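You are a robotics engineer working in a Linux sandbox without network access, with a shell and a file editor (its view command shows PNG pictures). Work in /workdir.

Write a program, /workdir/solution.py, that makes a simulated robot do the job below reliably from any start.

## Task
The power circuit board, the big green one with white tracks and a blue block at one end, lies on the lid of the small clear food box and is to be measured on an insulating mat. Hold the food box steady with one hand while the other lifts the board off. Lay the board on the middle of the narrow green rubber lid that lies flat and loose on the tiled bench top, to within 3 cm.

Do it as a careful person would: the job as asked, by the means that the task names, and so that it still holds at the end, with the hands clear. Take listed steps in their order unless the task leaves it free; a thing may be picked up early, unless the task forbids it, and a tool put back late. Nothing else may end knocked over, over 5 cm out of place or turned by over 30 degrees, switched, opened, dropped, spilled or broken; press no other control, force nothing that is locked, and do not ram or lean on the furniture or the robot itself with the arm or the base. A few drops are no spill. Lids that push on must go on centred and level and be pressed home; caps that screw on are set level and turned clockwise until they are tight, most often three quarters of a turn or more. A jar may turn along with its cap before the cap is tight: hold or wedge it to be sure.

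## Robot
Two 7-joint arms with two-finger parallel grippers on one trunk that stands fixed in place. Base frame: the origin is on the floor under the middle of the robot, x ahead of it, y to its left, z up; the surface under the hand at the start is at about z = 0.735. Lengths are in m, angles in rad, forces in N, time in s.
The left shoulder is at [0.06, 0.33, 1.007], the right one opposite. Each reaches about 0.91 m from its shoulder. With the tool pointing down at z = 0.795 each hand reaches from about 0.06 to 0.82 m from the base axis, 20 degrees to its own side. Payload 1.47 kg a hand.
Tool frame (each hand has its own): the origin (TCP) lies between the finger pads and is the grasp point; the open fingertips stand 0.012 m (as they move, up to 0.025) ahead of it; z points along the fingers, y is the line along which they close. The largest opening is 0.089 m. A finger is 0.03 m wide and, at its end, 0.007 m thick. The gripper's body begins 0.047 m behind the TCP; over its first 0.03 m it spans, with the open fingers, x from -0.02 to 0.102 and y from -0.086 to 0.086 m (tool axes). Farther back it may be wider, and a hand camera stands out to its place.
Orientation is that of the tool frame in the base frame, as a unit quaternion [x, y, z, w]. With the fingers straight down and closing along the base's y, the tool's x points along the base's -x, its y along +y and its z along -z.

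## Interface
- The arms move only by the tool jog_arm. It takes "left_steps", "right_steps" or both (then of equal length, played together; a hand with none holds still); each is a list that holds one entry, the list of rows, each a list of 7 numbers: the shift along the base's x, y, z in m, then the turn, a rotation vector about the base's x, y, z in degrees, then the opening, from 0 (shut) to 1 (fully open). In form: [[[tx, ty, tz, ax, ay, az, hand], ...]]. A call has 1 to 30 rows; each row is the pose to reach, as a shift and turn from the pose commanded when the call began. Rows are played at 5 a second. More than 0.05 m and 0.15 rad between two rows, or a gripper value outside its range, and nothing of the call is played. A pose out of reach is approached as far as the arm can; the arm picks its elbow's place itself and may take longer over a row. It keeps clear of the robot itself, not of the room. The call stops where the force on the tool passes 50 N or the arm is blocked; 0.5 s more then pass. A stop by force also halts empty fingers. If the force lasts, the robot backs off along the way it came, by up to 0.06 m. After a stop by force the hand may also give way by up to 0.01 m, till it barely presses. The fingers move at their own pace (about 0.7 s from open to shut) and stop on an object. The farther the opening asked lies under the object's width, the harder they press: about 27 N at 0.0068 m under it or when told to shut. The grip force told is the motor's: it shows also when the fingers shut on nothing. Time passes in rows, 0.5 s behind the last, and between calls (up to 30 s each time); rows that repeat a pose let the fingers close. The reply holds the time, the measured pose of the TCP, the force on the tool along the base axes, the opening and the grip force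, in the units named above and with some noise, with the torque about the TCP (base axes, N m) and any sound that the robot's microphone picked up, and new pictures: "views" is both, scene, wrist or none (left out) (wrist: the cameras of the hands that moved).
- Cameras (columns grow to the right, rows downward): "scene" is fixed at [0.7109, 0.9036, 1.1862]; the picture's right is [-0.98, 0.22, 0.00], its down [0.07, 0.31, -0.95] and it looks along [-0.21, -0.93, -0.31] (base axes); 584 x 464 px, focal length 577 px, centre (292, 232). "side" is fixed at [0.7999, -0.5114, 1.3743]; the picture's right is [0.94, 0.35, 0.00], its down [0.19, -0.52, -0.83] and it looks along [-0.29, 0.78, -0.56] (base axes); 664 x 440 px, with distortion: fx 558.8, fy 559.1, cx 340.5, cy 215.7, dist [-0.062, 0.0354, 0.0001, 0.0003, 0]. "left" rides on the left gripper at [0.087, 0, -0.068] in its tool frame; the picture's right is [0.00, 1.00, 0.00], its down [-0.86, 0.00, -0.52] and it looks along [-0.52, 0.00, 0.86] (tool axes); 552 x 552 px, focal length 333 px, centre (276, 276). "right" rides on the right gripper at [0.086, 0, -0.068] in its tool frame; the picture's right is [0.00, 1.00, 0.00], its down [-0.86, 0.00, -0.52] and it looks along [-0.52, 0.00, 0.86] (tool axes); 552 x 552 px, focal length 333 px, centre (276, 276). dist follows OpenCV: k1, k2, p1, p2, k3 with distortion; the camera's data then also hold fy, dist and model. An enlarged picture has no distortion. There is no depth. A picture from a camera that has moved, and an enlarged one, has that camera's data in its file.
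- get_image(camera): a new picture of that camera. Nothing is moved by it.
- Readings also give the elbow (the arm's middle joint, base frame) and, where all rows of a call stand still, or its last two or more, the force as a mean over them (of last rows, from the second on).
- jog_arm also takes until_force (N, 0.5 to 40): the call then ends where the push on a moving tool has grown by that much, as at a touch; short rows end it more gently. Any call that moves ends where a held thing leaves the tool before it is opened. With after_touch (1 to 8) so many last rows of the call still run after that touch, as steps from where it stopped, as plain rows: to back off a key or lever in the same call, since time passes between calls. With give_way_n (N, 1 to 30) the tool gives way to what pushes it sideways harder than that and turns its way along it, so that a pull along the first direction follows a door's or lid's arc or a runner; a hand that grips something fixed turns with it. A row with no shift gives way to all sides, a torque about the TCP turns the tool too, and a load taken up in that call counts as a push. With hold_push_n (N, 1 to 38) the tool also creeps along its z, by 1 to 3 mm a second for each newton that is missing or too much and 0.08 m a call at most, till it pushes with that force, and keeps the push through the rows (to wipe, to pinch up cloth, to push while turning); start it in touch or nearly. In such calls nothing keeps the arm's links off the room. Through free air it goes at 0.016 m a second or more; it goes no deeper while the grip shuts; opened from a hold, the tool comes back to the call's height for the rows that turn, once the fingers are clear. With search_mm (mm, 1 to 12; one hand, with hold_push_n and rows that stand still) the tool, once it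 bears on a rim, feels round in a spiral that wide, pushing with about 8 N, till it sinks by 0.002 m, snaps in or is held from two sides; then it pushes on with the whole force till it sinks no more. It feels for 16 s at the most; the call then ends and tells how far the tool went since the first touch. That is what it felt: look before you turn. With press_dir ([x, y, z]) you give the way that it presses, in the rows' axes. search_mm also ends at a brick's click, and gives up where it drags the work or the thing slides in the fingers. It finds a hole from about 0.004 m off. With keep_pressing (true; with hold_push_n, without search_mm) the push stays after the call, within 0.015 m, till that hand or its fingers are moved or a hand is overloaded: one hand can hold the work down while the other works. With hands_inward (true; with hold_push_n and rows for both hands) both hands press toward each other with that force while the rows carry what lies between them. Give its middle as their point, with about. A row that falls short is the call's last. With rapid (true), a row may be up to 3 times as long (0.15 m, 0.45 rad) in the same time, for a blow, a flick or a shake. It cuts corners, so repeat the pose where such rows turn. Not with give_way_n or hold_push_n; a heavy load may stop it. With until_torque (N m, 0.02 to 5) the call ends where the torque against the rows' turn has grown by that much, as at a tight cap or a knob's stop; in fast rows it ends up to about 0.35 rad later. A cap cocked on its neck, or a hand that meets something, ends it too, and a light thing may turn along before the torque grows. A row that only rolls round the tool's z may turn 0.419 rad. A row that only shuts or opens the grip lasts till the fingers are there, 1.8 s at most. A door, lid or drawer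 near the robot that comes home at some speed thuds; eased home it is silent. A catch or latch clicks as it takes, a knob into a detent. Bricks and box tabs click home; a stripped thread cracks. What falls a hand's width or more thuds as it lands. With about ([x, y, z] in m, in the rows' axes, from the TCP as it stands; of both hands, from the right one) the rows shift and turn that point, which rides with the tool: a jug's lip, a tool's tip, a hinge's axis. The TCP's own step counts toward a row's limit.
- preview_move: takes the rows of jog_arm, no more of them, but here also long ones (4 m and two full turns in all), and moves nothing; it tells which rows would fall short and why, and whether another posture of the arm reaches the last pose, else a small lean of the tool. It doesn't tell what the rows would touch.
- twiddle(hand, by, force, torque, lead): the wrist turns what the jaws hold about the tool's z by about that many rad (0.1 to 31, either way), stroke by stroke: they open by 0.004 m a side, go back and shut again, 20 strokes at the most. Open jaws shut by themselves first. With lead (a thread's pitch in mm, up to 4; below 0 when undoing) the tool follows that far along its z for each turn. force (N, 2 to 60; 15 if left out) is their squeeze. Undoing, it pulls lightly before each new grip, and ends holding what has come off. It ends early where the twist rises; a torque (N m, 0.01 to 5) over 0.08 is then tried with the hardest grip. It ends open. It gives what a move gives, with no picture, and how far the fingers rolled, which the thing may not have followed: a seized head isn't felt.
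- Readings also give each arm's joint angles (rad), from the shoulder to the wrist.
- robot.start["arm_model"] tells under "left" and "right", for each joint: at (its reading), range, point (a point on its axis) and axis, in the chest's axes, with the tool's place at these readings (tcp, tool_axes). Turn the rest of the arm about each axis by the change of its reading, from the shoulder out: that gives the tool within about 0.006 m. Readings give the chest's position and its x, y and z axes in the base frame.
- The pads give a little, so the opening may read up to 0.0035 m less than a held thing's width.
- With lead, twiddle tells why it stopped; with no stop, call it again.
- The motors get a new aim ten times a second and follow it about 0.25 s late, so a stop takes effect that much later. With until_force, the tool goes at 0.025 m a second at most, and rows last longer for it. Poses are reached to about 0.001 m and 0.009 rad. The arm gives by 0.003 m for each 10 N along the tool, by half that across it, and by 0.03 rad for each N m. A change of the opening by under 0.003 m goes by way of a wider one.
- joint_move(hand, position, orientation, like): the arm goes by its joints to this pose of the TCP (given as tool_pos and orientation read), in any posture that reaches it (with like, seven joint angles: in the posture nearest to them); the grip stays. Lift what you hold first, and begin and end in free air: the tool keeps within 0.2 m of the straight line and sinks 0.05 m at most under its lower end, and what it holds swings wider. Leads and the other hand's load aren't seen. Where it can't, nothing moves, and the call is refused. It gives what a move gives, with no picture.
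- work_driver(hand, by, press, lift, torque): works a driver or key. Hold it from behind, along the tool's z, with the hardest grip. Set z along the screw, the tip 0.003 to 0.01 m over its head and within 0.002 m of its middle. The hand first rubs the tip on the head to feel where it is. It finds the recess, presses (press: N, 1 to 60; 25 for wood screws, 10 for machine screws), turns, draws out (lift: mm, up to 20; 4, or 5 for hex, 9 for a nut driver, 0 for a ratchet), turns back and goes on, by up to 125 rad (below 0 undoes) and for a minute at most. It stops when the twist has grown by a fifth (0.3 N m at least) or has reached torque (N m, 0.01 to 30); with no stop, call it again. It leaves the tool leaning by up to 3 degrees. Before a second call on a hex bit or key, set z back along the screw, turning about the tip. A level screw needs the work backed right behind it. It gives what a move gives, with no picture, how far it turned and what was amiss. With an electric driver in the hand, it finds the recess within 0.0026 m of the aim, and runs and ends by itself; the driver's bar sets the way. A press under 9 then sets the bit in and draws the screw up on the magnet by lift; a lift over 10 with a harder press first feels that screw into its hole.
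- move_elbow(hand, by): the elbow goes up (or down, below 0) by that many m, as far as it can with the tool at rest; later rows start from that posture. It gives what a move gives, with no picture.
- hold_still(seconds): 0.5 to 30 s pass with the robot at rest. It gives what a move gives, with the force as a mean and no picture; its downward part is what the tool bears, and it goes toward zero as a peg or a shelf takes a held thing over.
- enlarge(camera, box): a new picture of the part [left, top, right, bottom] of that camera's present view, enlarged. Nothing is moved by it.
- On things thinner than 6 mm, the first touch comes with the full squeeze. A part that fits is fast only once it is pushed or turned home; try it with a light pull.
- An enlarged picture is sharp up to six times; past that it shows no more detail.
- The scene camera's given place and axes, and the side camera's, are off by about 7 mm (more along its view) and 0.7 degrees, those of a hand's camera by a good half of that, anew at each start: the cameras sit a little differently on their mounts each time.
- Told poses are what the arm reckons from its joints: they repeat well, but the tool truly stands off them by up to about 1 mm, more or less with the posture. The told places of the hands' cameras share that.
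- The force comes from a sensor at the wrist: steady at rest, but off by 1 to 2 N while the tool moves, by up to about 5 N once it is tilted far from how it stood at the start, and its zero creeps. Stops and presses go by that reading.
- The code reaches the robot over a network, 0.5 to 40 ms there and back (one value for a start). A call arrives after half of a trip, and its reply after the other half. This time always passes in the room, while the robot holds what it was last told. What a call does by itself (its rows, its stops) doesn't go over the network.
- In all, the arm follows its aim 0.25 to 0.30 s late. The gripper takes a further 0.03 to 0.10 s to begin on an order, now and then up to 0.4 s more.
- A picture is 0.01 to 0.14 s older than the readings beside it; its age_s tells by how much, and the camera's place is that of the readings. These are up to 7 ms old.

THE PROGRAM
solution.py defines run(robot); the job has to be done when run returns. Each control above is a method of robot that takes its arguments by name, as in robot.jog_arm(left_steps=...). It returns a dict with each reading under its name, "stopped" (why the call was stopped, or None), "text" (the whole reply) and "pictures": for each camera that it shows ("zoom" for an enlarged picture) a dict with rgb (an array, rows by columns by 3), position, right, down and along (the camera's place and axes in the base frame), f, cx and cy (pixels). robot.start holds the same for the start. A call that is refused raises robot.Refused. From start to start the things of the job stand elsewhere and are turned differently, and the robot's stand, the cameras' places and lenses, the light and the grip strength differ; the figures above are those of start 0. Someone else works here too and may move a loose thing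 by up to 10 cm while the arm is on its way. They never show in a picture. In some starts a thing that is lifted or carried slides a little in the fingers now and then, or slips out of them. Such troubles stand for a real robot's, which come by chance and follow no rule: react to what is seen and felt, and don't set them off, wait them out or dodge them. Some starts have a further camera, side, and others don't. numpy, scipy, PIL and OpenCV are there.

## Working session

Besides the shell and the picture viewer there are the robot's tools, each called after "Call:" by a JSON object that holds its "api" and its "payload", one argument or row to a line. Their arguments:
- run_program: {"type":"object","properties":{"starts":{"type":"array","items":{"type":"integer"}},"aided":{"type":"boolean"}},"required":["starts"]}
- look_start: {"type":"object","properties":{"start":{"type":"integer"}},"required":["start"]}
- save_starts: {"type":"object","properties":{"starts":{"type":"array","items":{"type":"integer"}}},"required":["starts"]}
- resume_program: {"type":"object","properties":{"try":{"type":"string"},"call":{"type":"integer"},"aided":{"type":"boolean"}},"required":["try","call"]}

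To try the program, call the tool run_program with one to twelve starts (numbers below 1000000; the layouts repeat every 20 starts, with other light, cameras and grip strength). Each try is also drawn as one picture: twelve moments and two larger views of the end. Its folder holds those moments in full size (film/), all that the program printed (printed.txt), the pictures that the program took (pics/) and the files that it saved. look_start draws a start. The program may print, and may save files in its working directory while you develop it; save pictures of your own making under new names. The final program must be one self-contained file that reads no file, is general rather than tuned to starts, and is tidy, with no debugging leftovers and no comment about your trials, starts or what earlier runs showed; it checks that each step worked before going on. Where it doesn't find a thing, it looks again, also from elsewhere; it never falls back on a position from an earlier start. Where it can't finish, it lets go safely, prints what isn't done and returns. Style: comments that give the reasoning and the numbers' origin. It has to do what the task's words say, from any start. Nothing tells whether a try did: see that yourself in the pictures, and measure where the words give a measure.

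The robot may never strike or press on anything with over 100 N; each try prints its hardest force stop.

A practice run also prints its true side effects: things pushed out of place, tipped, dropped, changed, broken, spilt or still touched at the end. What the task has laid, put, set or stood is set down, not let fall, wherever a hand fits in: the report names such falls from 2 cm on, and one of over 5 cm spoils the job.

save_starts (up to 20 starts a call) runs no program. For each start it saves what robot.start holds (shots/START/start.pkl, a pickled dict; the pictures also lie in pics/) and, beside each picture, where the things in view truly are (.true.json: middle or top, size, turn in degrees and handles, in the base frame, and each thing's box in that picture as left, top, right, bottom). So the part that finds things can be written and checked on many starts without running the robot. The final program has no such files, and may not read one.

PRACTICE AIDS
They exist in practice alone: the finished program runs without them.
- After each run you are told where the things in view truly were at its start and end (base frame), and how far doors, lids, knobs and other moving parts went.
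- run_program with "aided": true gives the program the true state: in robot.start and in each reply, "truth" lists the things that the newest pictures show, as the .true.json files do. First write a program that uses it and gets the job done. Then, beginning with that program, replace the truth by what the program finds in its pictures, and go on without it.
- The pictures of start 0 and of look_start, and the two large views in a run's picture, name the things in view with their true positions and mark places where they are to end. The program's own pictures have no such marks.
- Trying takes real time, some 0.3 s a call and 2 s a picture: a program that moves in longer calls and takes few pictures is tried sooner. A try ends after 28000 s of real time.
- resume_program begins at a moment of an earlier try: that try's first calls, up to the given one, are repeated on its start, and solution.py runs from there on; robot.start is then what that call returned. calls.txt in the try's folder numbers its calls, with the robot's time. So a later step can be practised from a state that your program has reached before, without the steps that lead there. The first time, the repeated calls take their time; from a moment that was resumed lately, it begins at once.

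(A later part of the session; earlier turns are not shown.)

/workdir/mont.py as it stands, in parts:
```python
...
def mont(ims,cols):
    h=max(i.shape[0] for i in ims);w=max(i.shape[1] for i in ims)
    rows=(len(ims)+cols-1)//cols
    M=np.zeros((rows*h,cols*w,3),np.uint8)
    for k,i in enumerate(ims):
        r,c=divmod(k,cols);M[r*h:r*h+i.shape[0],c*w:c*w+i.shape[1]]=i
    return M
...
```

```bash
cd /workdir && cat src/b_motion.py
```

```text
# ---------------------------------------------------------------------------------------------
# The hands
# ---------------------------------------------------------------------------------------------
OPEN = 0.0888                  # the largest opening
FINGER_HALF = 0.015            # half a finger's width
SETTLE = 2                     # rows of rest before a measuring picture, which may be 0.14 s old
FREE_AIR = BENCH_Z + 0.185     # 5 cm, which a move by the joints may sink, above the bench's tools
EASY_POSTURE = [0.0, 0.0, 0.0, 1.6, 0.0, 0.7, 0.0]    # rad: each joint in the middle of its range
# The gripper without its fingers, in tool axes: linkage, motor with wrist, and camera.
GRIPPER_HULLS = (block((-0.022, 0.022), (-0.075, 0.075), (-0.09, -0.03)),
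                 block((-0.045, 0.045), (-0.055, 0.055), (-0.30, -0.07)),
                 block((0.04, 0.11), (-0.045, 0.045), (-0.10, -0.05)))


class Unfinished(Exception):
    """A step did not work and cannot be made good."""


class Dropped(Exception):
    """The board is no longer between the fingers."""


def aim(yaw, pitch, roll=0.0):
    """Tool axes: fingers toward yaw and pitch below level, the camera on top until it is rolled."""
    return turn("z", yaw) @ turn("y", 90 + pitch) @ turn("z", 180 + roll)


def facing(point, distance, yaw, pitch, roll=0.0):
    """A tool pose that points at the point; its camera then sees it clear above the fingers."""
    R = aim(yaw, pitch, roll)
    return Pose(point - distance * R[:, 2], R)


def tip_lead(opening):
    """How far the fingertips stand ahead of the TCP: they swing on 55 mm links, 12 to 25 mm."""
    return np.sqrt(0.055 ** 2 - (opening / 2 - 0.009) ** 2) - 0.030


def finger_hulls(opening):
    """The two fingers in tool axes, with 3 mm to spare."""
    inner, width = opening / 2 - 0.003, (-FINGER_HALF - 0.003, FINGER_HALF + 0.003)
    return [np.r_[block(width, (side * inner, side * (inner + 0.016)), (tip_lead(opening) + 0.003,)),
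                  block(width, (side * inner, side * (inner + 0.04)), (-0.04,))] for side in (-1, 1)]


class Hand:
    """One arm with its gripper and camera. readings is shared and holds the newest reply."""

    def __init__(self, robot, name, readings):
        self.robot, self.name, self.readings = robot, name, readings
        self.side = 1 if name == "left" else -1
        self.shoulder = robot.start["chest position"] + np.array(robot.start["arm_model"][name]["point"][0])
        self.opening = OPEN
        self.mount = np.zeros(6)

    def read(self, what):
        return self.readings[f"{self.name}_{what}"]

    @property
    def pose(self):
        return Pose(self.read("tool_pos"), Rotation.from_quat(self.read("orientation")).as_matrix())

    def rows(self, poses):
        start = self.pose
        rows = [np.r_[pose.p - start.p, Rotation.from_matrix(pose.R @ start.R.T).as_rotvec(degrees=True),
                      min(1.0, self.opening / OPEN)].tolist() for pose in poses]
        return {f"{self.name}_steps": [rows]}

    def path(self, goals, step, pivot):
        """Poses through the goals, a row apart; the tool's point pivot goes in straight lines."""
        poses, start = [], self.pose
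        for goal in goals:
            spin = Rotation.from_matrix(goal.R @ start.R.T).as_rotvec()
            shift = goal.at(pivot) - start.at(pivot)
            # The TCP's step is at most the pivot's plus its swing; a row may turn 0.15 rad.
            length = np.linalg.norm(shift) + np.linalg.norm(spin) * np.linalg.norm(pivot)
            count = max(1, int(np.ceil(max(length / step, np.linalg.norm(spin) / 0.13))))
            for share in np.arange(1, count + 1) / count:
                R = Rotation.from_rotvec(share * spin).as_matrix() @ start.R
                poses.append(Pose(start.at(pivot) + share * shift - R @ pivot, R))
            start = goal
        return poses

    def move(self, *goals, step=0.04, opening=None, rest=0, pivot=np.zeros(3), **options):
        """Moves through the goals, or stays if there is none. Returns whether it was stopped."""
        if opening is not None:
            self.opening = opening
        poses = self.path(goals or [self.pose], step, pivot)
        poses += poses[-1:] * rest
        for first in range(0, len(poses), 30):
            if not self.is_at(poses[first], 0.049, 8.5):    # over a row away: the last call fell short
                return True
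            self.readings.update(self.robot.jog_arm(**self.rows(poses[first:first + 30]), **options))
            if self.readings["stopped"]:
                return True
        return False

    def reaches(self, *goals, pivot=np.zeros(3)):
        """Whether the arm, clear of the rest of the robot, can follow the way through the goals."""
        poses = self.path(goals, 0.12, pivot)
        keep = np.unique(np.linspace(0, len(poses) - 1, 30).round().astype(int))
        try:
            return "every row is in reach" in self.robot.preview_move(**self.rows(poses[k] for k in keep))["text"]
        except self.robot.Refused:
            return False

    def is_at(self, pose, distance=0.006, angle=3):
        return np.linalg.norm(self.pose.p - pose.p) < distance and self.pose.angle_to(pose) < angle

    def travel(self, pose, **posture):
        """A long move: straight up into free air, across by the joints if allowed, straight down."""
        start, end = (p.moved(max(0.0, FREE_AIR - p.p[2]) * UP) for p in (self.pose, pose))
        if not self.is_at(pose):
            if not self.is_at(start):
                self.move(start)
            try:
                goal = dict(position=end.p.tolist(), orientation=Rotation.from_matrix(end.R).as_quat().tolist())
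                self.readings.update(self.robot.joint_move(hand=self.name, **goal, **posture))
            except self.robot.Refused:
                self.move(end)
            if self.is_at(end) and not self.is_at(pose):
                self.move(pose)
        return self.is_at(pose)

    def withdraw(self, opening):
        """Opens, then draws the fingers out along themselves, slowly over their first 3 cm."""
        self.move(opening=opening, rest=1)
        self.move(*(self.pose.moved(-back * self.pose.R[:, 2]) for back in (0.01, 0.03, 0.14)), step=0.03)

    def park(self, yaw=90):
        """Waits high on its own side, with the camera turned by yaw toward the bench's middle."""
        self.travel(Pose(self.shoulder + (0.36, 0.13 * self.side, 0.11), aim(-self.side * yaw, 40)))

    def has_board(self):
        """The board is 64 mm wide, and 59 mm across its tall parts; the pads give by up to 3.5 mm."""
        return 0.054 < self.read("grip_width") < 0.07 and self.read("gripper_force") > 8

    def hulls(self):
        return [self.pose.at(hull) for hull in (*finger_hulls(self.read("grip_width")), *GRIPPER_HULLS)]

    def look(self):
        """A new picture from the hand's camera, with its own gripper marked as hiding things."""
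        view = View(self.robot.get_image(camera=self.name)["pictures"][self.name], self.mount)
        for finger in self.hulls()[:2]:
            view.hide(finger)
        view.open[int(0.92 * len(view.open)):] = 0    # the gripper's body
        return view


# ---------------------------------------------------------------------------------------------
# The job
# ---------------------------------------------------------------------------------------------
LIFT = 0.03                    # clears the box even if the board sags by 10 degrees in the fingers
CARRY_Z = BENCH_Z + 0.065 + BOARD_LEGS    # its parts then clear the shelf, clips and plugs by 1 cm
NEAR_BOX = 0.2                 # from farther off the board cannot swing against the box or its shelf
GRIP_OPENING = 2 * BOARD_HALF[1] + 0.018    # 9 mm of play a side; more would crowd the other hand
GRIP_BITE = 0.013              # of the fingertips below the face; leads under them stay untouched
HOLD_PITCH = 42                # the holding fingers lie across the box's top edge at this slope
HOLD_OPENING = 0.029           # puts the lower fingertip 2 mm outside the wall when the upper ...
HOLD_INSET = 0.0175            # ... is this far inside the corner, where its push cannot tip the box
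HOLD_PUSH = 6                  # N, several times the board's weight of 1.3 N
CENTRED = 0.018                # of the 3 cm allowed; the rest is kept for errors of measurement


def grip_pose(end, pitch, front):
    """The tool across the board's width, in the board's frame. It comes from one end (0 or 180),
    and the fingertips reach to front, counted from the board's middle the way that they point."""
    R = aim(0, pitch)
    lead = tip_lead(2 * BOARD_HALF[1])
    x = front - lead * R[0, 2] - FINGER_HALF * R[0, 0]
    z = -GRIP_BITE - lead * R[2, 2] + FINGER_HALF * R[2, 0]
    return level((0, 0, 0), end) @ Pose((x, 0, z), R)


class Job:
    def __init__(self, robot):
        self.robot = robot
        readings = dict(robot.start)
        self.left, self.right = self.hands = [Hand(robot, name, readings) for name in ("left", "right")]
        # The middles of the top faces of the board, the box's lid and the mat, as last seen.
        self.board = self.box = self.mat = None
        self.parts_up = False       # whether the board is overturned
        self.held_at = None         # the left upper fingertip's place, while it is on the box
        self.worker = self.right    # the hand that handles the board
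        self.in_hand = None         # the board's pose in that hand, while it is gripped
        self.lifted = False         # whether the board has been off the box

    def other(self, hand):
        return self.left if hand is self.right else self.right

    def free_hands(self):
        return [hand for hand in self.hands
                if not (hand is self.worker and self.in_hand or hand is self.left and self.held_at is not None)]

    def make_room_for(self, hand):
        if self.other(hand) in self.free_hands():
            self.other(hand).park()

    # ----- looking -----

    def vantage_points(self):
        """Yields the hands as they stand, then each free hand after every move to a new view."""
        yield self.hands
        for yaw in (90, 50, 130, 10):
            for hand in self.free_hands():
                hand.park(yaw)
                yield [hand]

    def views_of_bench(self):
        for hands in self.vantage_points():
            yield from (hand.look() for hand in hands)
            for camera in ("side", "scene"):
                if hands is self.hands and camera in self.robot.start["pictures"]:
                    yield View(self.robot.get_image(camera=camera)["pictures"][camera])

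    def search_board(self):
        sighting = next(filter(None, (find_board(view, self.lifted) for view in self.views_of_bench())), None)
        if not sighting:
            raise Unfinished("the board was not found")
        self.board, self.parts_up = sighting.pose, sighting.parts_up

    def see_board(self, hand):
        """Looks at the board from where the hand is. Returns the sighting, if any."""
        view = hand.look()
        sighting = fit_parts(view, self.board) if self.parts_up else follow_board(view, [self.board])
        if not sighting or sighting.share < SURE_SHARE:
            sighting = best_of([sighting, find_board(view, self.lifted)])
        if sighting:
            self.board, self.parts_up = sighting.pose, sighting.parts_up
        return sighting

    def board_stays(self, hand, tolerance):
        """Whether the board is seen, and still lies where it did."""
        before = self.board
        return bool(self.see_board(hand)) and np.linalg.norm(self.board.p - before.p) < tolerance

    def inspect_board(self):
        """Measures the resting board's pose from near: from 0.32 m a track is 3 pixels wide."""
        hand = self.worker
        for looks, swing in enumerate((0, 10, 25, -25, 0)):
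            sighting = self.see_board(hand)
            if sighting and np.linalg.norm(sighting.view.camera.p - self.board.p) < 0.32:
                return
            if not sighting and looks > 0:    # the place where it last was is tried first
                self.search_board()
            hand = min(self.free_hands(), key=lambda hand: np.linalg.norm(self.board.p - hand.shoulder))
            self.make_room_for(hand)
            hand.travel(facing(self.board.p, 0.19, bearing(self.board.p - hand.shoulder) + swing, 55))
        raise Unfinished("the board could not be seen from near")

    def look_past_board(self, hand):
        view = hand.look()
        for hull in (self.board.at(BOARD_HULL), *self.other(hand).hulls()):
            view.hide(hull)
        return view

    def see_mat(self, hands):
        views = [self.look_past_board(hand) for hand in hands]
        if self.box:
            for view in views:
                view.hide(self.box.at(BOX_HULL))
        mat = find_mat(views, self.mat)
        self.note("mat", mat)
        self.mat = mat or self.mat
        return mat is not None

    def search_mat(self):
        if not any(map(self.see_mat, self.vantage_points())):
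            raise Unfinished("the rubber lid was not found")

    def circle_board(self, hand):
        """Sightings with the hand turned about all three axes, from its own side of the board."""
        self.make_room_for(hand)
        sightings = []
        for swing, pitch, roll in ((40, 35, 0), (0, 54, -50), (10, 36, 50), (20, 50, 0)):
            pose = facing(self.board.p, 0.19, bearing(self.board.p - hand.shoulder) - hand.side * swing, pitch, roll)
            if not sightings:
                hand.travel(pose)
            hand.move(pose, rest=SETTLE)
            sightings.append(self.see_board(hand))
        return list(filter(None, sightings))

    def calibrate(self):
        """Finds how the hands' cameras sit on their mounts; 4 mm are too much for the box's edge."""
        for _ in range(3):
            self.search_board()
            groups = [self.circle_board(hand) for hand in self.hands]
            if min(map(len, groups)) >= 3:
                mounts, board, miss = solve_mounts(groups)
                self.note("mount", "both", sum(map(len, groups)), (mounts[1] * 1000).round(1), miss * 1000, board)
                # The arms' own errors leave up to 2.5 mm; much more means that the board was moved.
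                if miss < 0.004:
                    (self.left.mount, self.right.mount), self.board = mounts, board
                    return
        raise Unfinished("the board was not seen well enough to measure its place")

    # ----- holding the box -----

    def survey_box(self):
        """Measures the box's lid, with the right hand, where it shows round the board."""
        hand = self.right
        for swing in (20, 0, 40, None):
            if self.see_board(hand):
                # Until it has been lifted, the board lies flat on the lid and tells its height.
                around = self.box.p if self.lifted else self.board.at((0, 0, -BOARD_LEGS))
< truncated lines 308-357 >
...)
        if stopped or not self.board_stays(self.right, 0.003):
            return False
        # The lid's height is known to 4 mm, so the last of the way is felt.
        hand.move(on_lid.moved(0.007 * UP), step=0.006)
        if not hand.move(on_lid.moved(-0.013 * UP), step=0.002, until_force=3):
            return False
        self.note("touch", True, (hand.pose.p - on_lid.p) * 1000)
        press = dict(rest=5, hold_push_n=HOLD_PUSH, press_dir=[0, 0, -1], keep_pressing=True)
        hand.move(**press)
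        # Closing in steps of 3.5 mm keeps the pinch under 15 N, which the push can balance. The
        # motor tells the mean of both fingers: 2.2 N while the upper one bears the push alone.
        for opening in (0.019, 0.0155, 0.012):
            hand.move(opening=opening, rest=2)
            hand.move(**press)
            self.note("held", hand.opening, hand.read("grip_width"), hand.read("gripper_force"), hand.read("ft_force"))
            if hand.read("gripper_force") > 6.5:
                break
        return self.box_is_held()

    def box_is_held(self):
        return self.held_at is not None and self.left.read("gripper_force") > 4

    def let_go_of_box(self):
        if self.held_at is not None:
            # Easing the push as the fingers open keeps the upper one from dragging the lid.
            self.left.move(self.left.pose.moved(0.002 * UP), opening=HOLD_OPENING + 0.003)
            self.left.withdraw(HOLD_OPENING + 0.003)
            self.held_at = None

    # ----- taking the board -----

    def grip_front(self, end, attempt):
        """How far along the board the fingers go: 12 mm short of the holding finger, with at least
        35 mm to grip; else to its middle, and elsewhere when something was in the way there."""
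        if self.held_at is None:
            return (0.02, -0.02, 0.05)[attempt % 3]
        hold = (self.board @ level((0, 0, 0), end)).inverse().at(self.held_at)
        return np.clip(hold[0] - FINGER_HALF - 0.012, 0.035 - BOARD_HALF[0], 0.02)

    def grips(self, attempt):
        """Hands and grips that suit the board as it lies, the handiest first."""
        choices = []
        for hand, end, pitch in product(self.free_hands(), (0, 180), (84, 72, 60, 52, 45, 38)):
            grip = grip_pose(end, pitch, self.grip_front(end, attempt))
            if self.parts_up:    # its thin base lies flat on the bench, where no finger gets at it
                grip = grip_pose(end, pitch, FINGER_HALF).moved(TALL_PARTS)
            tool = self.board @ grip
            slope = np.degrees(np.arcsin(-tool.R[2, 2]))
            swing = abs(wrap(self.board.yaw + end - bearing(self.board.p - hand.shoulder)))
            stretch = max(np.linalg.norm(thing.p - hand.shoulder) for thing in (self.board, self.mat))
            fingers = self.box.inverse().at(tool.at(np.concatenate(finger_hulls(GRIP_OPENING))))
            # Under 28 degrees the wrist would come down among the things on the bench.
            if slope > 28 and not np.any((plate_distance(BOX_LID, fingers) < 0) & (fingers[:, 2] < -0.003)):
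                # 60 degrees leave the wrist most play; upright fingers get most of the tall parts.
                best = 84 if self.parts_up else 60
                choices.append((stretch + 0.002 * (swing + abs(slope - best) + abs(pitch - best)), hand, grip))
        return [choice[1:] for choice in sorted(choices, key=lambda choice: choice[0])]

    def way_out(self, hand_yaw):
        """The board's poses as it is lifted, levelled while it leaves the box, and brought to the
        carrying height. Along its own length it passes the holding finger at an even distance."""
        up = self.board.moved(LIFT * UP)
        way = bearing(self.mat.p - up.p) if self.held_at is None else hand_yaw + 180
        x, y, z = up.p + max(0.0, NEAR_BOX - apart(up, self.box)) * heading(way)
        return up, level((x, y, max(z, CARRY_Z)), up.yaw), level((x, y, CARRY_Z), up.yaw)

    def grip_board(self, attempt):
        """Takes the handiest grip that the arm can reach and lift from. Returns whether it holds."""
        for hand, grip in self.grips(attempt):
            goal = self.board @ grip
            before = goal.moved(0.04 * UP - 0.06 * goal.R[:, 2])
            self.make_room_for(hand)
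            up, *out = [place @ grip for place in self.way_out(goal.yaw)]
            # 1 cm is kept in reserve where the arm is stretched most.
            if hand.reaches(before, goal, up.moved(0.01 * heading(goal.yaw)), *out):
                self.note("grip", hand.name, goal.yaw, np.degrees(np.arcsin(-goal.R[2, 2])), np.degrees(np.arcsin(-grip.R[2, 2])), grip.p * 1000, self.parts_up)
                self.worker = hand
                hand.move(opening=GRIP_OPENING)
                return hand.travel(before) and self.close_in(hand, grip)
        raise Unfinished("the board lies where no hand can grip it")

    def close_in(self, hand, grip):
        """Goes up to the board, looking again on the way, and grips it. Returns whether it holds."""
        for back in (0.05, 0.022):
            if not self.board_stays(hand, 0.012):
                return False
            goal = self.board @ grip
            hand.move(goal.moved(-back * goal.R[:, 2]), step=0.03, rest=SETTLE)
        hand.move(goal, step=0.005, until_force=6)
        self.note("at grip", hand.readings["stopped"], (hand.pose.p - goal.p) * 1000)
        if hand.is_at(goal):
            hand.move(opening=0.0, rest=2)
            self.note("gripped", hand.read("grip_width"), hand.read("gripper_force"), self.left.read("ft_force"), self.right.read("ft_force"))
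            if hand.has_board():
                self.worker, self.in_hand = hand, hand.pose.inverse() @ self.board
                return True
        hand.withdraw(GRIP_OPENING)
        return False

    def let_go_of_board(self):
        self.in_hand = None
        self.worker.withdraw(GRIP_OPENING)

    def tool_for(self, board):
        return board @ self.in_hand.inverse()

    def carry(self, *places, **options):
        """Takes the board through these places, and sees whether and how it is still held."""
        hand = self.worker
        stopped = hand.move(*map(self.tool_for, places), pivot=self.in_hand.p, **options)
        self.board = hand.pose @ self.in_hand
        if not hand.has_board():
            raise Dropped
        # When it slides, it mostly swings about the line between the pads.
        swung = [hand.pose @ Pose(R=turn("y", angle)) @ self.in_hand for angle in (0, -12, 12, -24, 24)]
        sighting = follow_board(hand.look(), swung)
        self.note("carry", stopped, hand.read("grip_width"), hand.read("ft_force"), sighting and (self.board.inverse().at(sighting.pose.p) * 1000).round(1), sighting and self.board.angle_to(sighting.pose))
        if sighting:
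            self.board, self.in_hand = sighting.pose, hand.pose.inverse() @ sighting.pose
        if stopped and "until_force" not in options:
            raise Unfinished("the board met something on its way")

    def lift_board(self):
        up, *out = self.way_out(self.worker.pose.yaw)
        self.lifted = True
        self.carry(up, step=0.01)
        self.note("hold", self.left.read("grip_width"), self.left.read("gripper_force"), self.left.read("ft_force")[2])
        self.carry(*out)

    def take_board(self, attempt):
        """Lifts the board from wherever it lies; off the box only while that is held."""
        self.inspect_board()
        self.note("board", self.board)
        on_box = self.board_is_on_box()
        if not (on_box and self.box_is_held()):
            self.let_go_of_box()
            if on_box and not self.hold_box():
                self.let_go_of_box()
                return False
        if not self.grip_board(attempt):
            return False
        if on_box and not self.box_is_held():
            self.let_go_of_board()
            return False
        self.lift_board()
        self.let_go_of_box()
        return True

    def turn_over(self):
        """Brings the tracks of an overturned board up again, to be measured: one hand holds it on
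        edge over the free bench by the mat, and the other takes it from the far side."""
        giver, taker = self.worker, self.other(self.worker)
        end = 180 * round(wrap(giver.pose.yaw - self.board.yaw) / 180)
        # Both hands' cameras point ahead; nearer than 0.45 m their wrists would crowd the trunk.
        flat = level((max(self.mat.p[0], 0.45), self.mat.p[1], FREE_AIR), end)
        on_edge = Pose(flat.p, turn("x", -90 * giver.side) @ flat.R)
        grip = grip_pose(end, 72, FINGER_HALF - 0.01 * heading(end)[0])    # 2 cm clear of the giver's fingers
        taker.park()
        if giver.reaches(*map(self.tool_for, (flat, on_edge)), pivot=self.in_hand.p):
            self.carry(flat, on_edge)
            self.board, self.parts_up = self.board @ OTHER_SIDE, False
            goal = self.board @ grip
            taker.move(opening=GRIP_OPENING)
            if not (taker.travel(goal.moved(-0.14 * goal.R[:, 2]), like=EASY_POSTURE)
                    and self.board_stays(taker, 0.03) and self.close_in(taker, grip)):
                self.board, self.parts_up = giver.pose @ self.in_hand, True
            self.note("joints", np.array(giver.read("joint angles")), np.array(taker.read("joint angles")), np.array(giver.read("elbow")) * 100, np.array(taker.read("elbow")) * 100)
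            self.other(self.worker).withdraw(GRIP_OPENING)
            self.make_room_for(self.worker)
            self.carry(level(self.board.p, self.board.yaw))
        self.note("turned", self.worker.name, self.parts_up, self.board)
        if self.parts_up:
            print("The board could not be turned back; it is laid down with its parts up.")

    # ----- laying the board down -----

    def plan_laying(self):
        """Where the board is to lie: along the mat and on its middle, or as near that as the arm
        reaches, for another grip to finish."""
        hand = self.worker
        outward = bearing(self.mat.p - hand.shoulder)
        hand_yaw = wrap(hand.pose.yaw - self.board.yaw)
        along = outward + wrap(self.mat.yaw + hand_yaw - outward, 180)
        easier = np.sign(outward - along)
        choices = [(along, 0), (along + 180 * easier, 0)]
        choices += [(along + easier * off, 0) for off in (10, 25, 45, 70)]
        # A stop short of the mat lies on the way that the board comes, so safely on the bench.
        choices += product((outward, hand.pose.yaw), (0.3, 0.6))
        for yaw, short in choices:
            place = level(self.mat.p + BOARD_LEGS * UP + short * (self.board.p - self.mat.p) * (1, 1, 0), yaw - hand_yaw)
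            way = place.moved((CARRY_Z - place.p[2]) * UP), place.moved(-0.005 * UP)
            if hand.reaches(*map(self.tool_for, way), pivot=self.in_hand.p):
                self.note("laying", along, yaw, short)
                return place
        raise Unfinished("the rubber lid is out of reach")

    def lay_board(self):
        """Brings the board over the mat and sets it down; starts anew if the mat is moved."""
        self.make_room_for(self.worker)
        self.see_mat(self.hands)
        for _ in range(5):
            mat, place = self.mat, self.plan_laying()
            for z in (CARRY_Z, place.p[2] + 0.015):
                self.carry(place.moved((z - place.p[2]) * UP), step=0.035)
                self.see_mat(self.hands)
                # Two looks at a mat that lies still differ by up to 6 mm and 4 degrees.
                if apart(self.mat, mat) > 0.008 or abs(wrap(self.mat.yaw - mat.yaw, 180)) > 8:
                    self.carry(level((*self.board.p[:2], CARRY_Z), self.board.yaw))
                    break
            else:
                self.set_down(place)
                return
        raise Unfinished("the rubber lid did not stay in its place")

    def set_down(self, place):
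        """Lowers the board until it is felt to rest, and only then lets go."""
        if self.board.tilt > 1.5 or apart(self.board, place) > 0.003:    # it has slid in the fingers
            self.carry(level((*place.p[:2], self.board.p[2]), place.yaw), step=0.01)
        # The aim lies 2 cm too deep, several times the error in height, so a touch ends the move.
        self.carry(place.moved(-0.02 * UP), step=0.002, until_force=3)
        self.note("down", bool(self.worker.readings["stopped"]), self.board)
        self.let_go_of_board()

    def board_lies_well(self):
        """Looks at board and mat together. The mat is hardly wider, so it shows only from aside."""
        hand = self.worker
        self.inspect_board()
        across = heading(self.board.yaw + 90)
        across *= np.sign(across @ (hand.shoulder - self.board.p))
        for pose in [hand.pose.moved(0.11 * side * across + 0.03 * UP) for side in (1, -1)]:
            if hand.reaches(pose):
                hand.move(pose)
                if self.see_board(hand) and self.see_mat([hand]):
                    break
        else:
            self.search_mat()
        self.note("check", self.board, apart(self.board, self.mat) * 1000, wrap(self.board.yaw - self.mat.yaw, 180))
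        # Turned by more than 20 degrees, the board's ends would stand beside the mat.
        return (apart(self.board, self.mat) < CENTRED and self.board.tilt < 6
                and abs(wrap(self.board.yaw - self.mat.yaw, 180)) < 20)

    # ----- the whole -----

    def work(self):
        self.calibrate()
        self.search_mat()
        misses = 0
        for _ in range(10):
            try:
                if not self.take_board(misses):
                    misses += 1
                    continue
                if self.parts_up:
                    self.turn_over()
                self.lay_board()
                if self.board_lies_well():
                    return
            except Dropped:
                self.note("DROPPED", self.board)
                print("The board slipped out of the fingers; it is picked up again.")
                self.let_go_of_board()
        raise Unfinished("the board does not lie on the middle of the rubber lid")

    def let_go(self):
        """Leaves both hands empty: a board that is still gripped is set down where it is."""
        with suppress(Dropped, Unfinished, self.robot.Refused):
            if self.in_hand:
                self.set_down(level((*self.board.p[:2], BENCH_Z + BOARD_LEGS), self.board.yaw))
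        with suppress(self.robot.Refused):
            if self.in_hand:
                self.let_go_of_board()
            self.let_go_of_box()

    def note(self, *a): pass  # self.note(


def run(robot):
    job = Job(robot)
    try:
        job.work()
        print("Done: the board lies on the middle of the rubber lid.")
    except (Unfinished, robot.Refused) as reason:
        job.let_go()
        print(f"Not done: {reason}. The board has still to be laid on the middle of the rubber lid.")
```

```bash
cd /workdir && sed -n 305,360p src/b_motion.py; cat src/y_flip.py src/z_dev.py sm2.sh; cat runs/022_start20101/printed.txt | cut -c1-220 | head -80; ls runs/022_start20101/pics | head -100
```

```text
            if self.see_board(hand):
                # Until it has been lifted, the board lies flat on the lid and tells its height.
                around = self.box.p if self.lifted else self.board.at((0, 0, -BOARD_LEGS))
                fit = fit_plate([self.look_past_board(hand)], BOX_LID, around, 0.07)
                self.note("box", fit.pose, fit.seen, fit.agreed)
                if fit.seen > 0.3 and fit.agreed > 0.8:
                    self.box = fit.pose
                    return
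            if swing is not None:
                self.make_room_for(hand)
                hand.travel(facing(self.board.p, 0.19, bearing(self.board.p - hand.shoulder) + swing, 50))
        raise Unfinished("the food box was not found under the board")

    def board_is_on_box(self):
        """Whether some of the board's underside lies on the box's lid or leans on its edge."""
        if not self.lifted:
            return True
        underside = block(np.linspace(-1, 1, 15) * BOARD_HALF[0], np.linspace(-1, 1, 7) * BOARD_HALF[1], (-BOARD_LEGS,))
        points = self.box.inverse().at(self.board.at(underside))
        return bool(np.any((plate_distance(BOX_LID, points) < 0.004) & (points[:, 2] > -0.015)))

    def plan_hold(self):
        """The upper fingertip's place on the lid, at the corner that the board leaves most free,
        and the yaw of that corner's diagonal. The left arm can come from 5 to 100 degrees left."""
        walls = np.array(BOX_LID.half) - LID_OVERHANG
        choices = []
        for signs in ((1, 1), (1, -1), (-1, 1), (-1, -1)):
            yaw = bearing(self.box.R @ (-signs[0], -signs[1], 0))
            # 3 mm along the edge, away from the other hand; the finger is 30 mm wide.
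            tip = self.box.at((*(walls * signs), 0)) + HOLD_INSET * heading(yaw) + 0.003 * heading(yaw + 90)
            if -100 < yaw < -5:
                choices.append((tip, yaw))
        return max(choices, key=lambda choice: abs(self.board.inverse().at(choice[0])[1]))

    def hold_box(self):
        """Pinches a corner of the box, one finger on the lid and one on the wall below it.

        The box is wider than the jaws open, and a level pinch would squeeze its corner out. This
        way the hand also presses the box onto the bench. Returns whether it holds.
        """
        hand = self.left
        self.survey_box()
        tip, yaw = self.plan_hold()
        R = aim(yaw, HOLD_PITCH, -90)    # the camera points away from the other hand
        upper = R[:, 1] * np.sign(R[2, 1])
        on_lid = Pose(tip - tip_lead(HOLD_OPENING) * R[:, 2] - HOLD_OPENING / 2 * upper, R)

        # The right hand's camera watches that nobody moves the box meanwhile.
        hand.move(opening=HOLD_OPENING)
        if not (hand.travel(on_lid.moved(0.09 * UP - 0.06 * heading(yaw))) and self.board_stays(self.right, 0.003)):
            return False
        self.held_at = tip
        stopped = hand.move(on_lid.moved(0.012 * UP - 0.02 * heading(yaw)), step=0.03)
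        if stopped or not self.board_stays(self.right, 0.003):
            return False
        # The lid's height is known to 4 mm, so the last of the way is felt.


# ===== dev: stage an overturned board =====
import os as _os
_S = int(_os.getcwd().split("start")[-1])
_lay0 = Job.lay_board
def _lay(self):
    if getattr(self, "_over", False): return _lay0(self)
    self._over = True
    giver, taker = self.worker, self.other(self.worker)
    flat = level((0.5, 0.12, FREE_AIR), 0)
    on_edge = Pose(flat.p, turn("x", -90 * giver.side))
    taker.park()
    self.carry(flat, on_edge)
    self.board, self.parts_up = self.board @ OTHER_SIDE, True
    grip = grip_pose(0, 84, FINGER_HALF).moved(TALL_PARTS)
    goal = self.board @ grip
    taker.move(opening=GRIP_OPENING)
    self.see_board = lambda hand: True
    ok = taker.travel(goal.moved(-0.14 * goal.R[:, 2]), like=EASY_POSTURE) and self.board_stays(taker, 0.03) and self.close_in(taker, grip)
    self.note("inject", ok); del self.see_board
    if not ok: raise Unfinished("staging failed")
    giver.withdraw(GRIP_OPENING); giver.park()
    self.carry(level(self.board.p, 0))
    rng = np.random.default_rng(_S)
    for _ in range(20):
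        share = (0, 0.6, 1.0)[_S // 100 % 3]
        p = self.mat.p + share * (np.array([self.box.p[0] - 0.22, self.box.p[1] + 0.04, 0.74]) - self.mat.p)
        place = level((*p[:2], 0.757), rng.uniform(-180, 180))
        if self.worker.reaches(*map(self.tool_for, (place.moved(0.07 * UP), place)), pivot=self.in_hand.p): break
    self.carry(place.moved(0.07 * UP)); self.carry(place.moved(0.015 * UP))
    self.set_down(place)
    self.note("inject", "staged", place)
    self.board, self.parts_up = level(place.p + (0.03, -0.02, 0.07), place.yaw + 30), False
    raise Dropped
Job.lay_board = _lay


# ===== development logging =====
import pickle as _pk
_T = {}
_NAMES = {"power circuit board": "board", "spare green lid": "mat", "food box lid": "box"}
def _fmt(a, tag):
    if isinstance(a, Pose):
        t = _T.get(tag if tag in _T else "board")
        s = "(%.3f %.3f %.3f y%.0f t%.1f)" % (*a.p, a.yaw, a.tilt)
        if t:
            e = 1000 * (a.p - t["centre"] - np.array([0, 0, {"mat": .0025, "box": .002}.get(tag, .0085)]))
            s += " err %.1f %.1f %.1f y%.1f" % (*e, wrap(a.yaw - t["yaw"], 90))
        return s
    if isinstance(a, (float, np.floating)): return "%.4g" % a
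    if isinstance(a, np.ndarray): return str(a.round(1))
    return str(a)[:110]
def _note(self, tag, *a):
    _log("%.1f" % self.left.readings["time_s"], tag, *[_fmt(x, tag) for x in a])
Job.note = _note
class _Spy:
    def __init__(s, r): s.r = r; s.start = r.start; s.Refused = r.Refused; s.see(r.start)
    def see(s, rep):
        for t in rep.get("truth", None) or []:
            n = _NAMES.get(t["name"])
            if n:
                o = _T.get(n)
                if o and n != "board" and np.linalg.norm(np.array(o["centre"]) - t["centre"]) > 0.005: _log("   TRUTH", n, "moved", o["centre"], t["centre"], t["yaw"], rep.get("time_s"))
                _T[n] = t
    def __getattr__(s, n):
        def f(**k):
            try: rep = getattr(s.r, n)(**k)
            except s.Refused as e:
                _log("   refused", n, str(e)[:160]); raise
            if n == "preview_move":
                if "every row" not in rep["text"]: _log("   preview", rep["text"][:200].replace("\n", " "))
            elif rep.get("stopped") and "until_force" not in k: _log("   stopped", n, rep["stopped"][:200])
            s.see(rep); return rep
        return f
_run = run
def run(robot):
    _run(_Spy(robot))
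def _log(*a):
    with open("log.txt", "a") as f: print(*a, file=f)
for d in $(ls -d runs/$1_start* | sort -V); do echo "== $d"; sed 's/ err .*//' $d/log.txt | sed -n '/inject/,$p' | grep -v " mat \| hold \|at grip None\|carry \| down True" | cut -c1-135; done
The board slipped out of the fingers; it is picked up again.
Not done: the board does not lie on the middle of the rubber lid. The board has still to be laid on the middle of the rubber lid.
000_left.json
000_left.png
000_right.json
000_right.png
000_scene.json
000_scene.png
000_side.json
000_side.png
001_left.json
001_left.png
002_right.json
002_right.png
007_left.json
007_left.png
010_left.json
010_left.png
012_left.json
012_left.png
015_left.json
015_left.png
020_right.json
020_right.png
022_right.json
022_right.png
025_right.json
025_right.png
027_right.json
027_right.png
028_left.json
028_left.png
029_right.json
029_right.png
030_right.json
030_right.png
031_right.json
031_right.png
032_right.json
032_right.png
036_right.json
036_right.png
038_right.json
038_right.png
049_right.json
049_right.png
051_right.json
051_right.png
057_right.json
057_right.png
059_right.json
059_right.png
068_right.json
068_right.png
082_left.json
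082_left.png
086_left.json
086_left.png
088_left.json
088_left.png
090_left.json
090_left.png
096_left.json
096_left.png
100_left.json
100_left.png
107_left.json
107_left.png
109_left.json
109_left.png
110_left.json
110_left.png
116_left.json
116_left.png
123_left.json
123_left.png
125_left.json
125_left.png
126_left.json
126_left.png
132_left.json
132_left.png
138_left.json
138_left.png
140_left.json
140_left.png
141_left.json
141_left.png
147_left.json
147_left.png
153_left.json
153_left.png
155_left.json
155_left.png
156_left.json
156_left.png
162_left.json
162_left.png
168_left.json
168_left.png
170_left.json
170_left.png
```

```bash
cd /workdir && sh sm2.sh 022 | head -90; cat mont.py; cat t9.py; cat devlib.py
```

```text
== runs/022_start20101
85.3 inject True
105.0 inject staged (0.495 0.272 0.757 y-54 t0.0)
105.0 DROPPED (0.525 0.252 0.827 y-24 t0.0)
111.8 board (0.497 0.272 0.758 y-54 t2.3)
111.8 grip left -54.18 84.84 84 [38.   2.7  8.4] True
168.1 board (0.497 0.272 0.759 y-54 t2.6)
168.1 grip left -53.86 84.97 84 [38.   2.7  8.4] True
224.7 board (0.496 0.272 0.759 y-54 t2.8)
224.7 grip left -53.92 84.15 84 [38.   2.7  8.4] True
279.5 board (0.497 0.272 0.758 y-54 t2.6)
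279.5 grip left -53.91 84.43 84 [38.   2.7  8.4] True
335.0 board (0.497 0.272 0.759 y-54 t2.8)
335.0 grip left -53.93 84.47 84 [38.   2.7  8.4] True
390.4 board (0.496 0.272 0.759 y-54 t1.9)
390.4 grip left -53.98 84.67 84 [38.   2.7  8.4] True
446.5 board (0.497 0.272 0.758 y-54 t1.6)
446.5 grip left -53.96 84.81 84 [38.   2.7  8.4] True
501.5 board (0.497 0.271 0.758 y-54 t2.5)
501.5 grip left -53.96 84.46 84 [38.   2.7  8.4] True
553.5 board (0.497 0.272 0.758 y-54 t2.6)
553.5 grip left -53.87 84.85 84 [38.   2.7  8.4] True
== runs/022_start20202
89.9 inject True
109.5 inject staged (0.539 0.101 0.757 y-50 t0.0)
109.5 DROPPED (0.569 0.081 0.827 y-20 t0.0)
115.4 board (0.540 0.100 0.758 y-50 t1.8)
115.4 grip left -50.55 84.92 84 [38.   2.7  8.4] True
125.1 at grip stopped in row 5 (left hand): the force on the tool changed by as much as was asked; the commanded pose now li [ 1.3 -0.5
126.6 gripped 0.0645 21 [-2.5, -1.8, 9.6] [1.4, -0.2, 0.0]
143.6 gripped 0.0639 20.2 [0.1, 0.2, -0.4] [2.3, 0.7, -0.1]
143.6 joints [ 0.1  0.4 -0.2  2.3  1.6  1.6 -1.1] [ 2.5 -1.3 -1.7  2.2  1.9  0.2 -1.8] [ 22.7  32.5 125.4] [ 31.3 -47.1 107.5]
152.3 turned right False (0.483 0.105 0.921 y7 t0.8)
152.3 laying -6.185 -6.185 0
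161.9 check (0.477 0.111 0.761 y-7 t0.1) 2.353 -0.1891
== runs/022_start20304
82.0 inject True
101.7 inject staged (0.585 0.096 0.757 y-35 t0.0)
101.7 DROPPED (0.615 0.076 0.827 y-5 t0.0)
107.9 board (0.586 0.097 0.756 y-35 t2.6)
107.9 grip left -34.98 83.82 84 [38.   2.7  8.4] True
117.5 at grip stopped in row 5 (left hand): the force on the tool changed by as much as was asked; the commanded pose now li [ 1.1 -0.8
120.4 board (0.580 0.102 0.744 y-35 t15.4)
120.4 grip left -34.35 80.45 84 [38.   2.7  8.4] True
187.5 board (0.586 0.097 0.755 y-35 t3.0)
187.5 grip left -34.93 83.04 84 [38.   2.7  8.4] True
197.2 at grip stopped in row 5 (left hand): the force on the tool changed by as much as was asked; the commanded pose now li [ 0.2 -0.2
198.7 gripped 0.0639 27.6 [-1.9, -1.4, 8.0] [1.7, 0.4, 0.5]
216.5 gripped 0.0639 27.6 [-0.3, -0.6, -1.4] [1.9, 0.6, 0.8]
216.5 joints [ 0.1  0.5 -0.5  2.2  1.4  1.9 -1.1] [-0.1  0.7  0.9  2.1  2.2  0.8 -1.5] [ 23.5  34.3 124.8] [ 28.3 -30.6 120.2]
224.8 turned right False (0.460 0.206 0.919 y8 t0.6)
224.8 laying 14.06 14.06 0
235.0 check (0.366 0.215 0.760 y14 t0.2) 1.801 -0.5559
== runs/022_start20407
94.5 inject True
116.8 inject staged (0.383 0.268 0.757 y134 t0.0)
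116.8 DROPPED (0.413 0.248 0.827 y164 t0.0)
124.5 board (0.382 0.267 0.754 y134 t4.5)
124.5 grip left -46.01 79.57 84 [42.   2.7  8.4] True
136.0 gripped 0.0589 27.9 [0.2, -0.1, -0.2] [0.6, -0.1, 0.1]
   preview left hand would fall short: row 18, 19, 20 (row 18: joint 1, 6 at its end (1 is at the shoulder); short by 0.002 m and 0.157
138.5 turned left True (0.381 0.267 0.820 y135 t0.3)
138.5 laying -54.56 -54.56 0
148.0 check (0.384 0.271 0.759 y125 t0.4) 3.281 -0.4783
import pickle,sys,numpy as np,cv2
def load(s): return pickle.load(open(f'shots/{s}/start.pkl','rb'))
def mont(ims,cols):
    h=max(i.shape[0] for i in ims);w=max(i.shape[1] for i in ims)
    rows=(len(ims)+cols-1)//cols
    M=np.zeros((rows*h,cols*w,3),np.uint8)
    for k,i in enumerate(ims):
        r,c=divmod(k,cols);M[r*h:r*h+i.shape[0],c*w:c*w+i.shape[1]]=i
    return M
if __name__=='__main__':
    for cam in ['right','left','side','scene']:
        ims=[load(s)['pictures'][cam]['rgb'] for s in [0,1,2,3,4,5]]
        cv2.imwrite(f'v/m_{cam}.png',mont(ims,3)[...,::-1])
import pickle, numpy as np, cv2, glob, json, time, sys
sys.path.insert(0,'src')
import a_vision as S
def P(f):
    p={k:(np.array(v) if isinstance(v,list) else v) for k,v in json.load(open(f[:-4]+'.json')).items()}
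    p['rgb']=cv2.imread(f)[...,::-1].copy(); return p
mounts=pickle.load(open('m10968.pkl','rb'))
V=[(str(i),p,mounts[0]) for i,p in enumerate(pickle.load(open('runs/017_start10968/views.pkl','rb')))]
for f in sorted(glob.glob('runs/016_start10968/pics/*.png'))[-13:]+sorted(glob.glob('runs/018_start10968/pics/*.png')):
    n=f.split('/')[-1]
    V.append((n,P(f),mounts[0] if 'left' in n else mounts[1] if 'right' in n else np.zeros(6)))
true=(S.Pose((0.481,0.145,0.735),S.turn('z',23)@S.turn('x',180)).nudged([-0.0005,-0.0015,0,0,0,0]))@S.OTHER_SIDE
for n,p,m in V:
    v=S.View(p,m); t=time.time(); s=S.find_parts(v)
    print(n, 'd%.2f'%np.linalg.norm(v.camera.p-true.p), 'true %.2f'%S.parts_likeness(v,true), s and ('%.2f'%s.share,(1000*true.inverse().at(s.pose.p)).round(1),round(s.pose.yaw-23,1),round(s.pose.tilt,1)), '%.1fs'%(time.time()-t))
import numpy as np, pickle
from scipy.spatial.transform import Rotation as Rot
def frame(az, pitch, roll=0):
    a,p=np.radians([az,pitch])
    z=np.array([np.cos(a)*np.cos(p),np.sin(a)*np.cos(p),-np.sin(p)])
    x=np.array([np.cos(a)*np.sin(p),np.sin(a)*np.sin(p),np.cos(p)])
    R=np.c_[x,np.cross(z,x),z]
    return R@Rot.from_euler('z',roll,degrees=True).as_matrix()
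def hd(a): return np.array([np.cos(np.radians(a)),np.sin(np.radians(a)),0])
UP=np.array([0,0,1.])
def lead(w): return 0.012+0.055*(np.sqrt(1-((w/2-0.009)/0.055)**2)-0.7644)
class Dev:
    def __init__(s,robot):
        s.r=robot; s.last=robot.start; s.pics=[]; s.op={'left':1,'right':1}
        s.T={t['name']:t for t in robot.start.get('truth',[])}
    def pose(s,h): return np.array(s.last[h+'_tool_pos']),Rot.from_quat(s.last[h+'_orientation']).as_matrix()
    def show(s,h,tag=''):
        l=s.last; print(tag,h,l['time_s'],l[h+'_tool_pos'],'F',l[h+'_ft_force'],'M',l[h+'_moment'],'w',l[h+'_grip_width'],l[h+'_gripper_force'],'stop',l['stopped'])
    def jm(s,h,p,R,like=None):
        k={} if like is None else dict(like=list(like))
        s.last=s.r.joint_move(hand=h,position=list(map(float,p)),orientation=list(Rot.from_matrix(R).as_quat()),**k); print(h,'q',s.last[h+'_joint angles'])
    def rows(s,h,p,R,op,step,tail):
        p0,R0=s.pose(h); d=np.zeros(3) if p is None else p-p0; rv=np.zeros(3) if R is None else Rot.from_matrix(R@R0.T).as_rotvec()
        n=int(max(1,np.ceil(np.linalg.norm(d)/step),np.ceil(np.linalg.norm(rv)/0.13)))
        rows=[[*map(float,d*k/n),*map(float,np.degrees(rv)*k/n),float(op)] for k in range(1,n+1)]
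        return rows+[rows[-1]]*tail
    def go(s,h,p=None,R=None,w=None,step=0.03,tail=0,**k):
        if w is not None: s.op[h]=min(1,w/0.0888)
        s.last=s.r.jog_arm(**{h+'_steps':[s.rows(h,p,R,s.op[h],step,tail)]},**k); return s.last
    def snap(s,cam,box=None,pt=None,rad=0.1):
        if pt is not None:
            c=s.r.start['pictures'][cam]; d=np.array(pt)-c['position']; z=d@c['along']
            u,v=c['cx']+c['f']*d@c['right']/z,c['cy']+c['f']*d@c['down']/z; e=c['f']*rad/z
            H,W=c['rgb'].shape[:2]
            box=[int(max(0,u-e)),int(max(0,v-e*.75)),int(min(W,u+e)),int(min(H,v+e*.75))]
        r=s.r.get_image(camera=cam) if box is None else s.r.enlarge(camera=cam,box=box)
        s.pics.append(list(r['pictures'].values())[0])
        for t in r.get('truth',[]):
            s.T[t['name']]=t
            if t['name'] in('small food box','food box lid','power circuit board'): print('    ',t['name'],t['centre'],t['yaw'],t['tilt'],end=';')
        print(); pickle.dump(s.pics,open('out.pkl','wb'))
```

```bash
cd /workdir && python3 -c "
import cv2
from mont import mont
d='runs/022_start20101/pics/'
ims=[cv2.imread(d+n+'.png') for n in ['107_left','109_left','110_left','116_left','123_left','125_left']]
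cv2.imwrite('v/a.png',mont(ims,3))
"; sed -n 100,130p runs/022_start20101/calls.txt | cut -c1-160
```

```text
100 172.7 s joint_move
101 173.6 s jog_arm
102 173.6 s get_image
103 175.1 s jog_arm
104 175.1 s get_image
105 197.9 s get_image
106 221.0 s jog_arm
107 223.9 s joint_move
108 224.7 s jog_arm
109 224.7 s get_image
110 224.8 s preview_move
111 225.6 s jog_arm
112 226.3 s jog_arm
113 229.2 s joint_move
114 230.2 s jog_arm
115 230.2 s get_image
116 231.7 s jog_arm
117 231.7 s get_image
118 253.1 s get_image
119 275.9 s jog_arm
120 278.8 s joint_move
121 279.5 s jog_arm
122 279.6 s get_image
123 279.7 s preview_move
124 280.5 s jog_arm
125 281.2 s jog_arm
126 284.1 s joint_move
127 285.1 s jog_arm
128 285.1 s get_image
129 286.6 s jog_arm
130 286.6 s get_image
```

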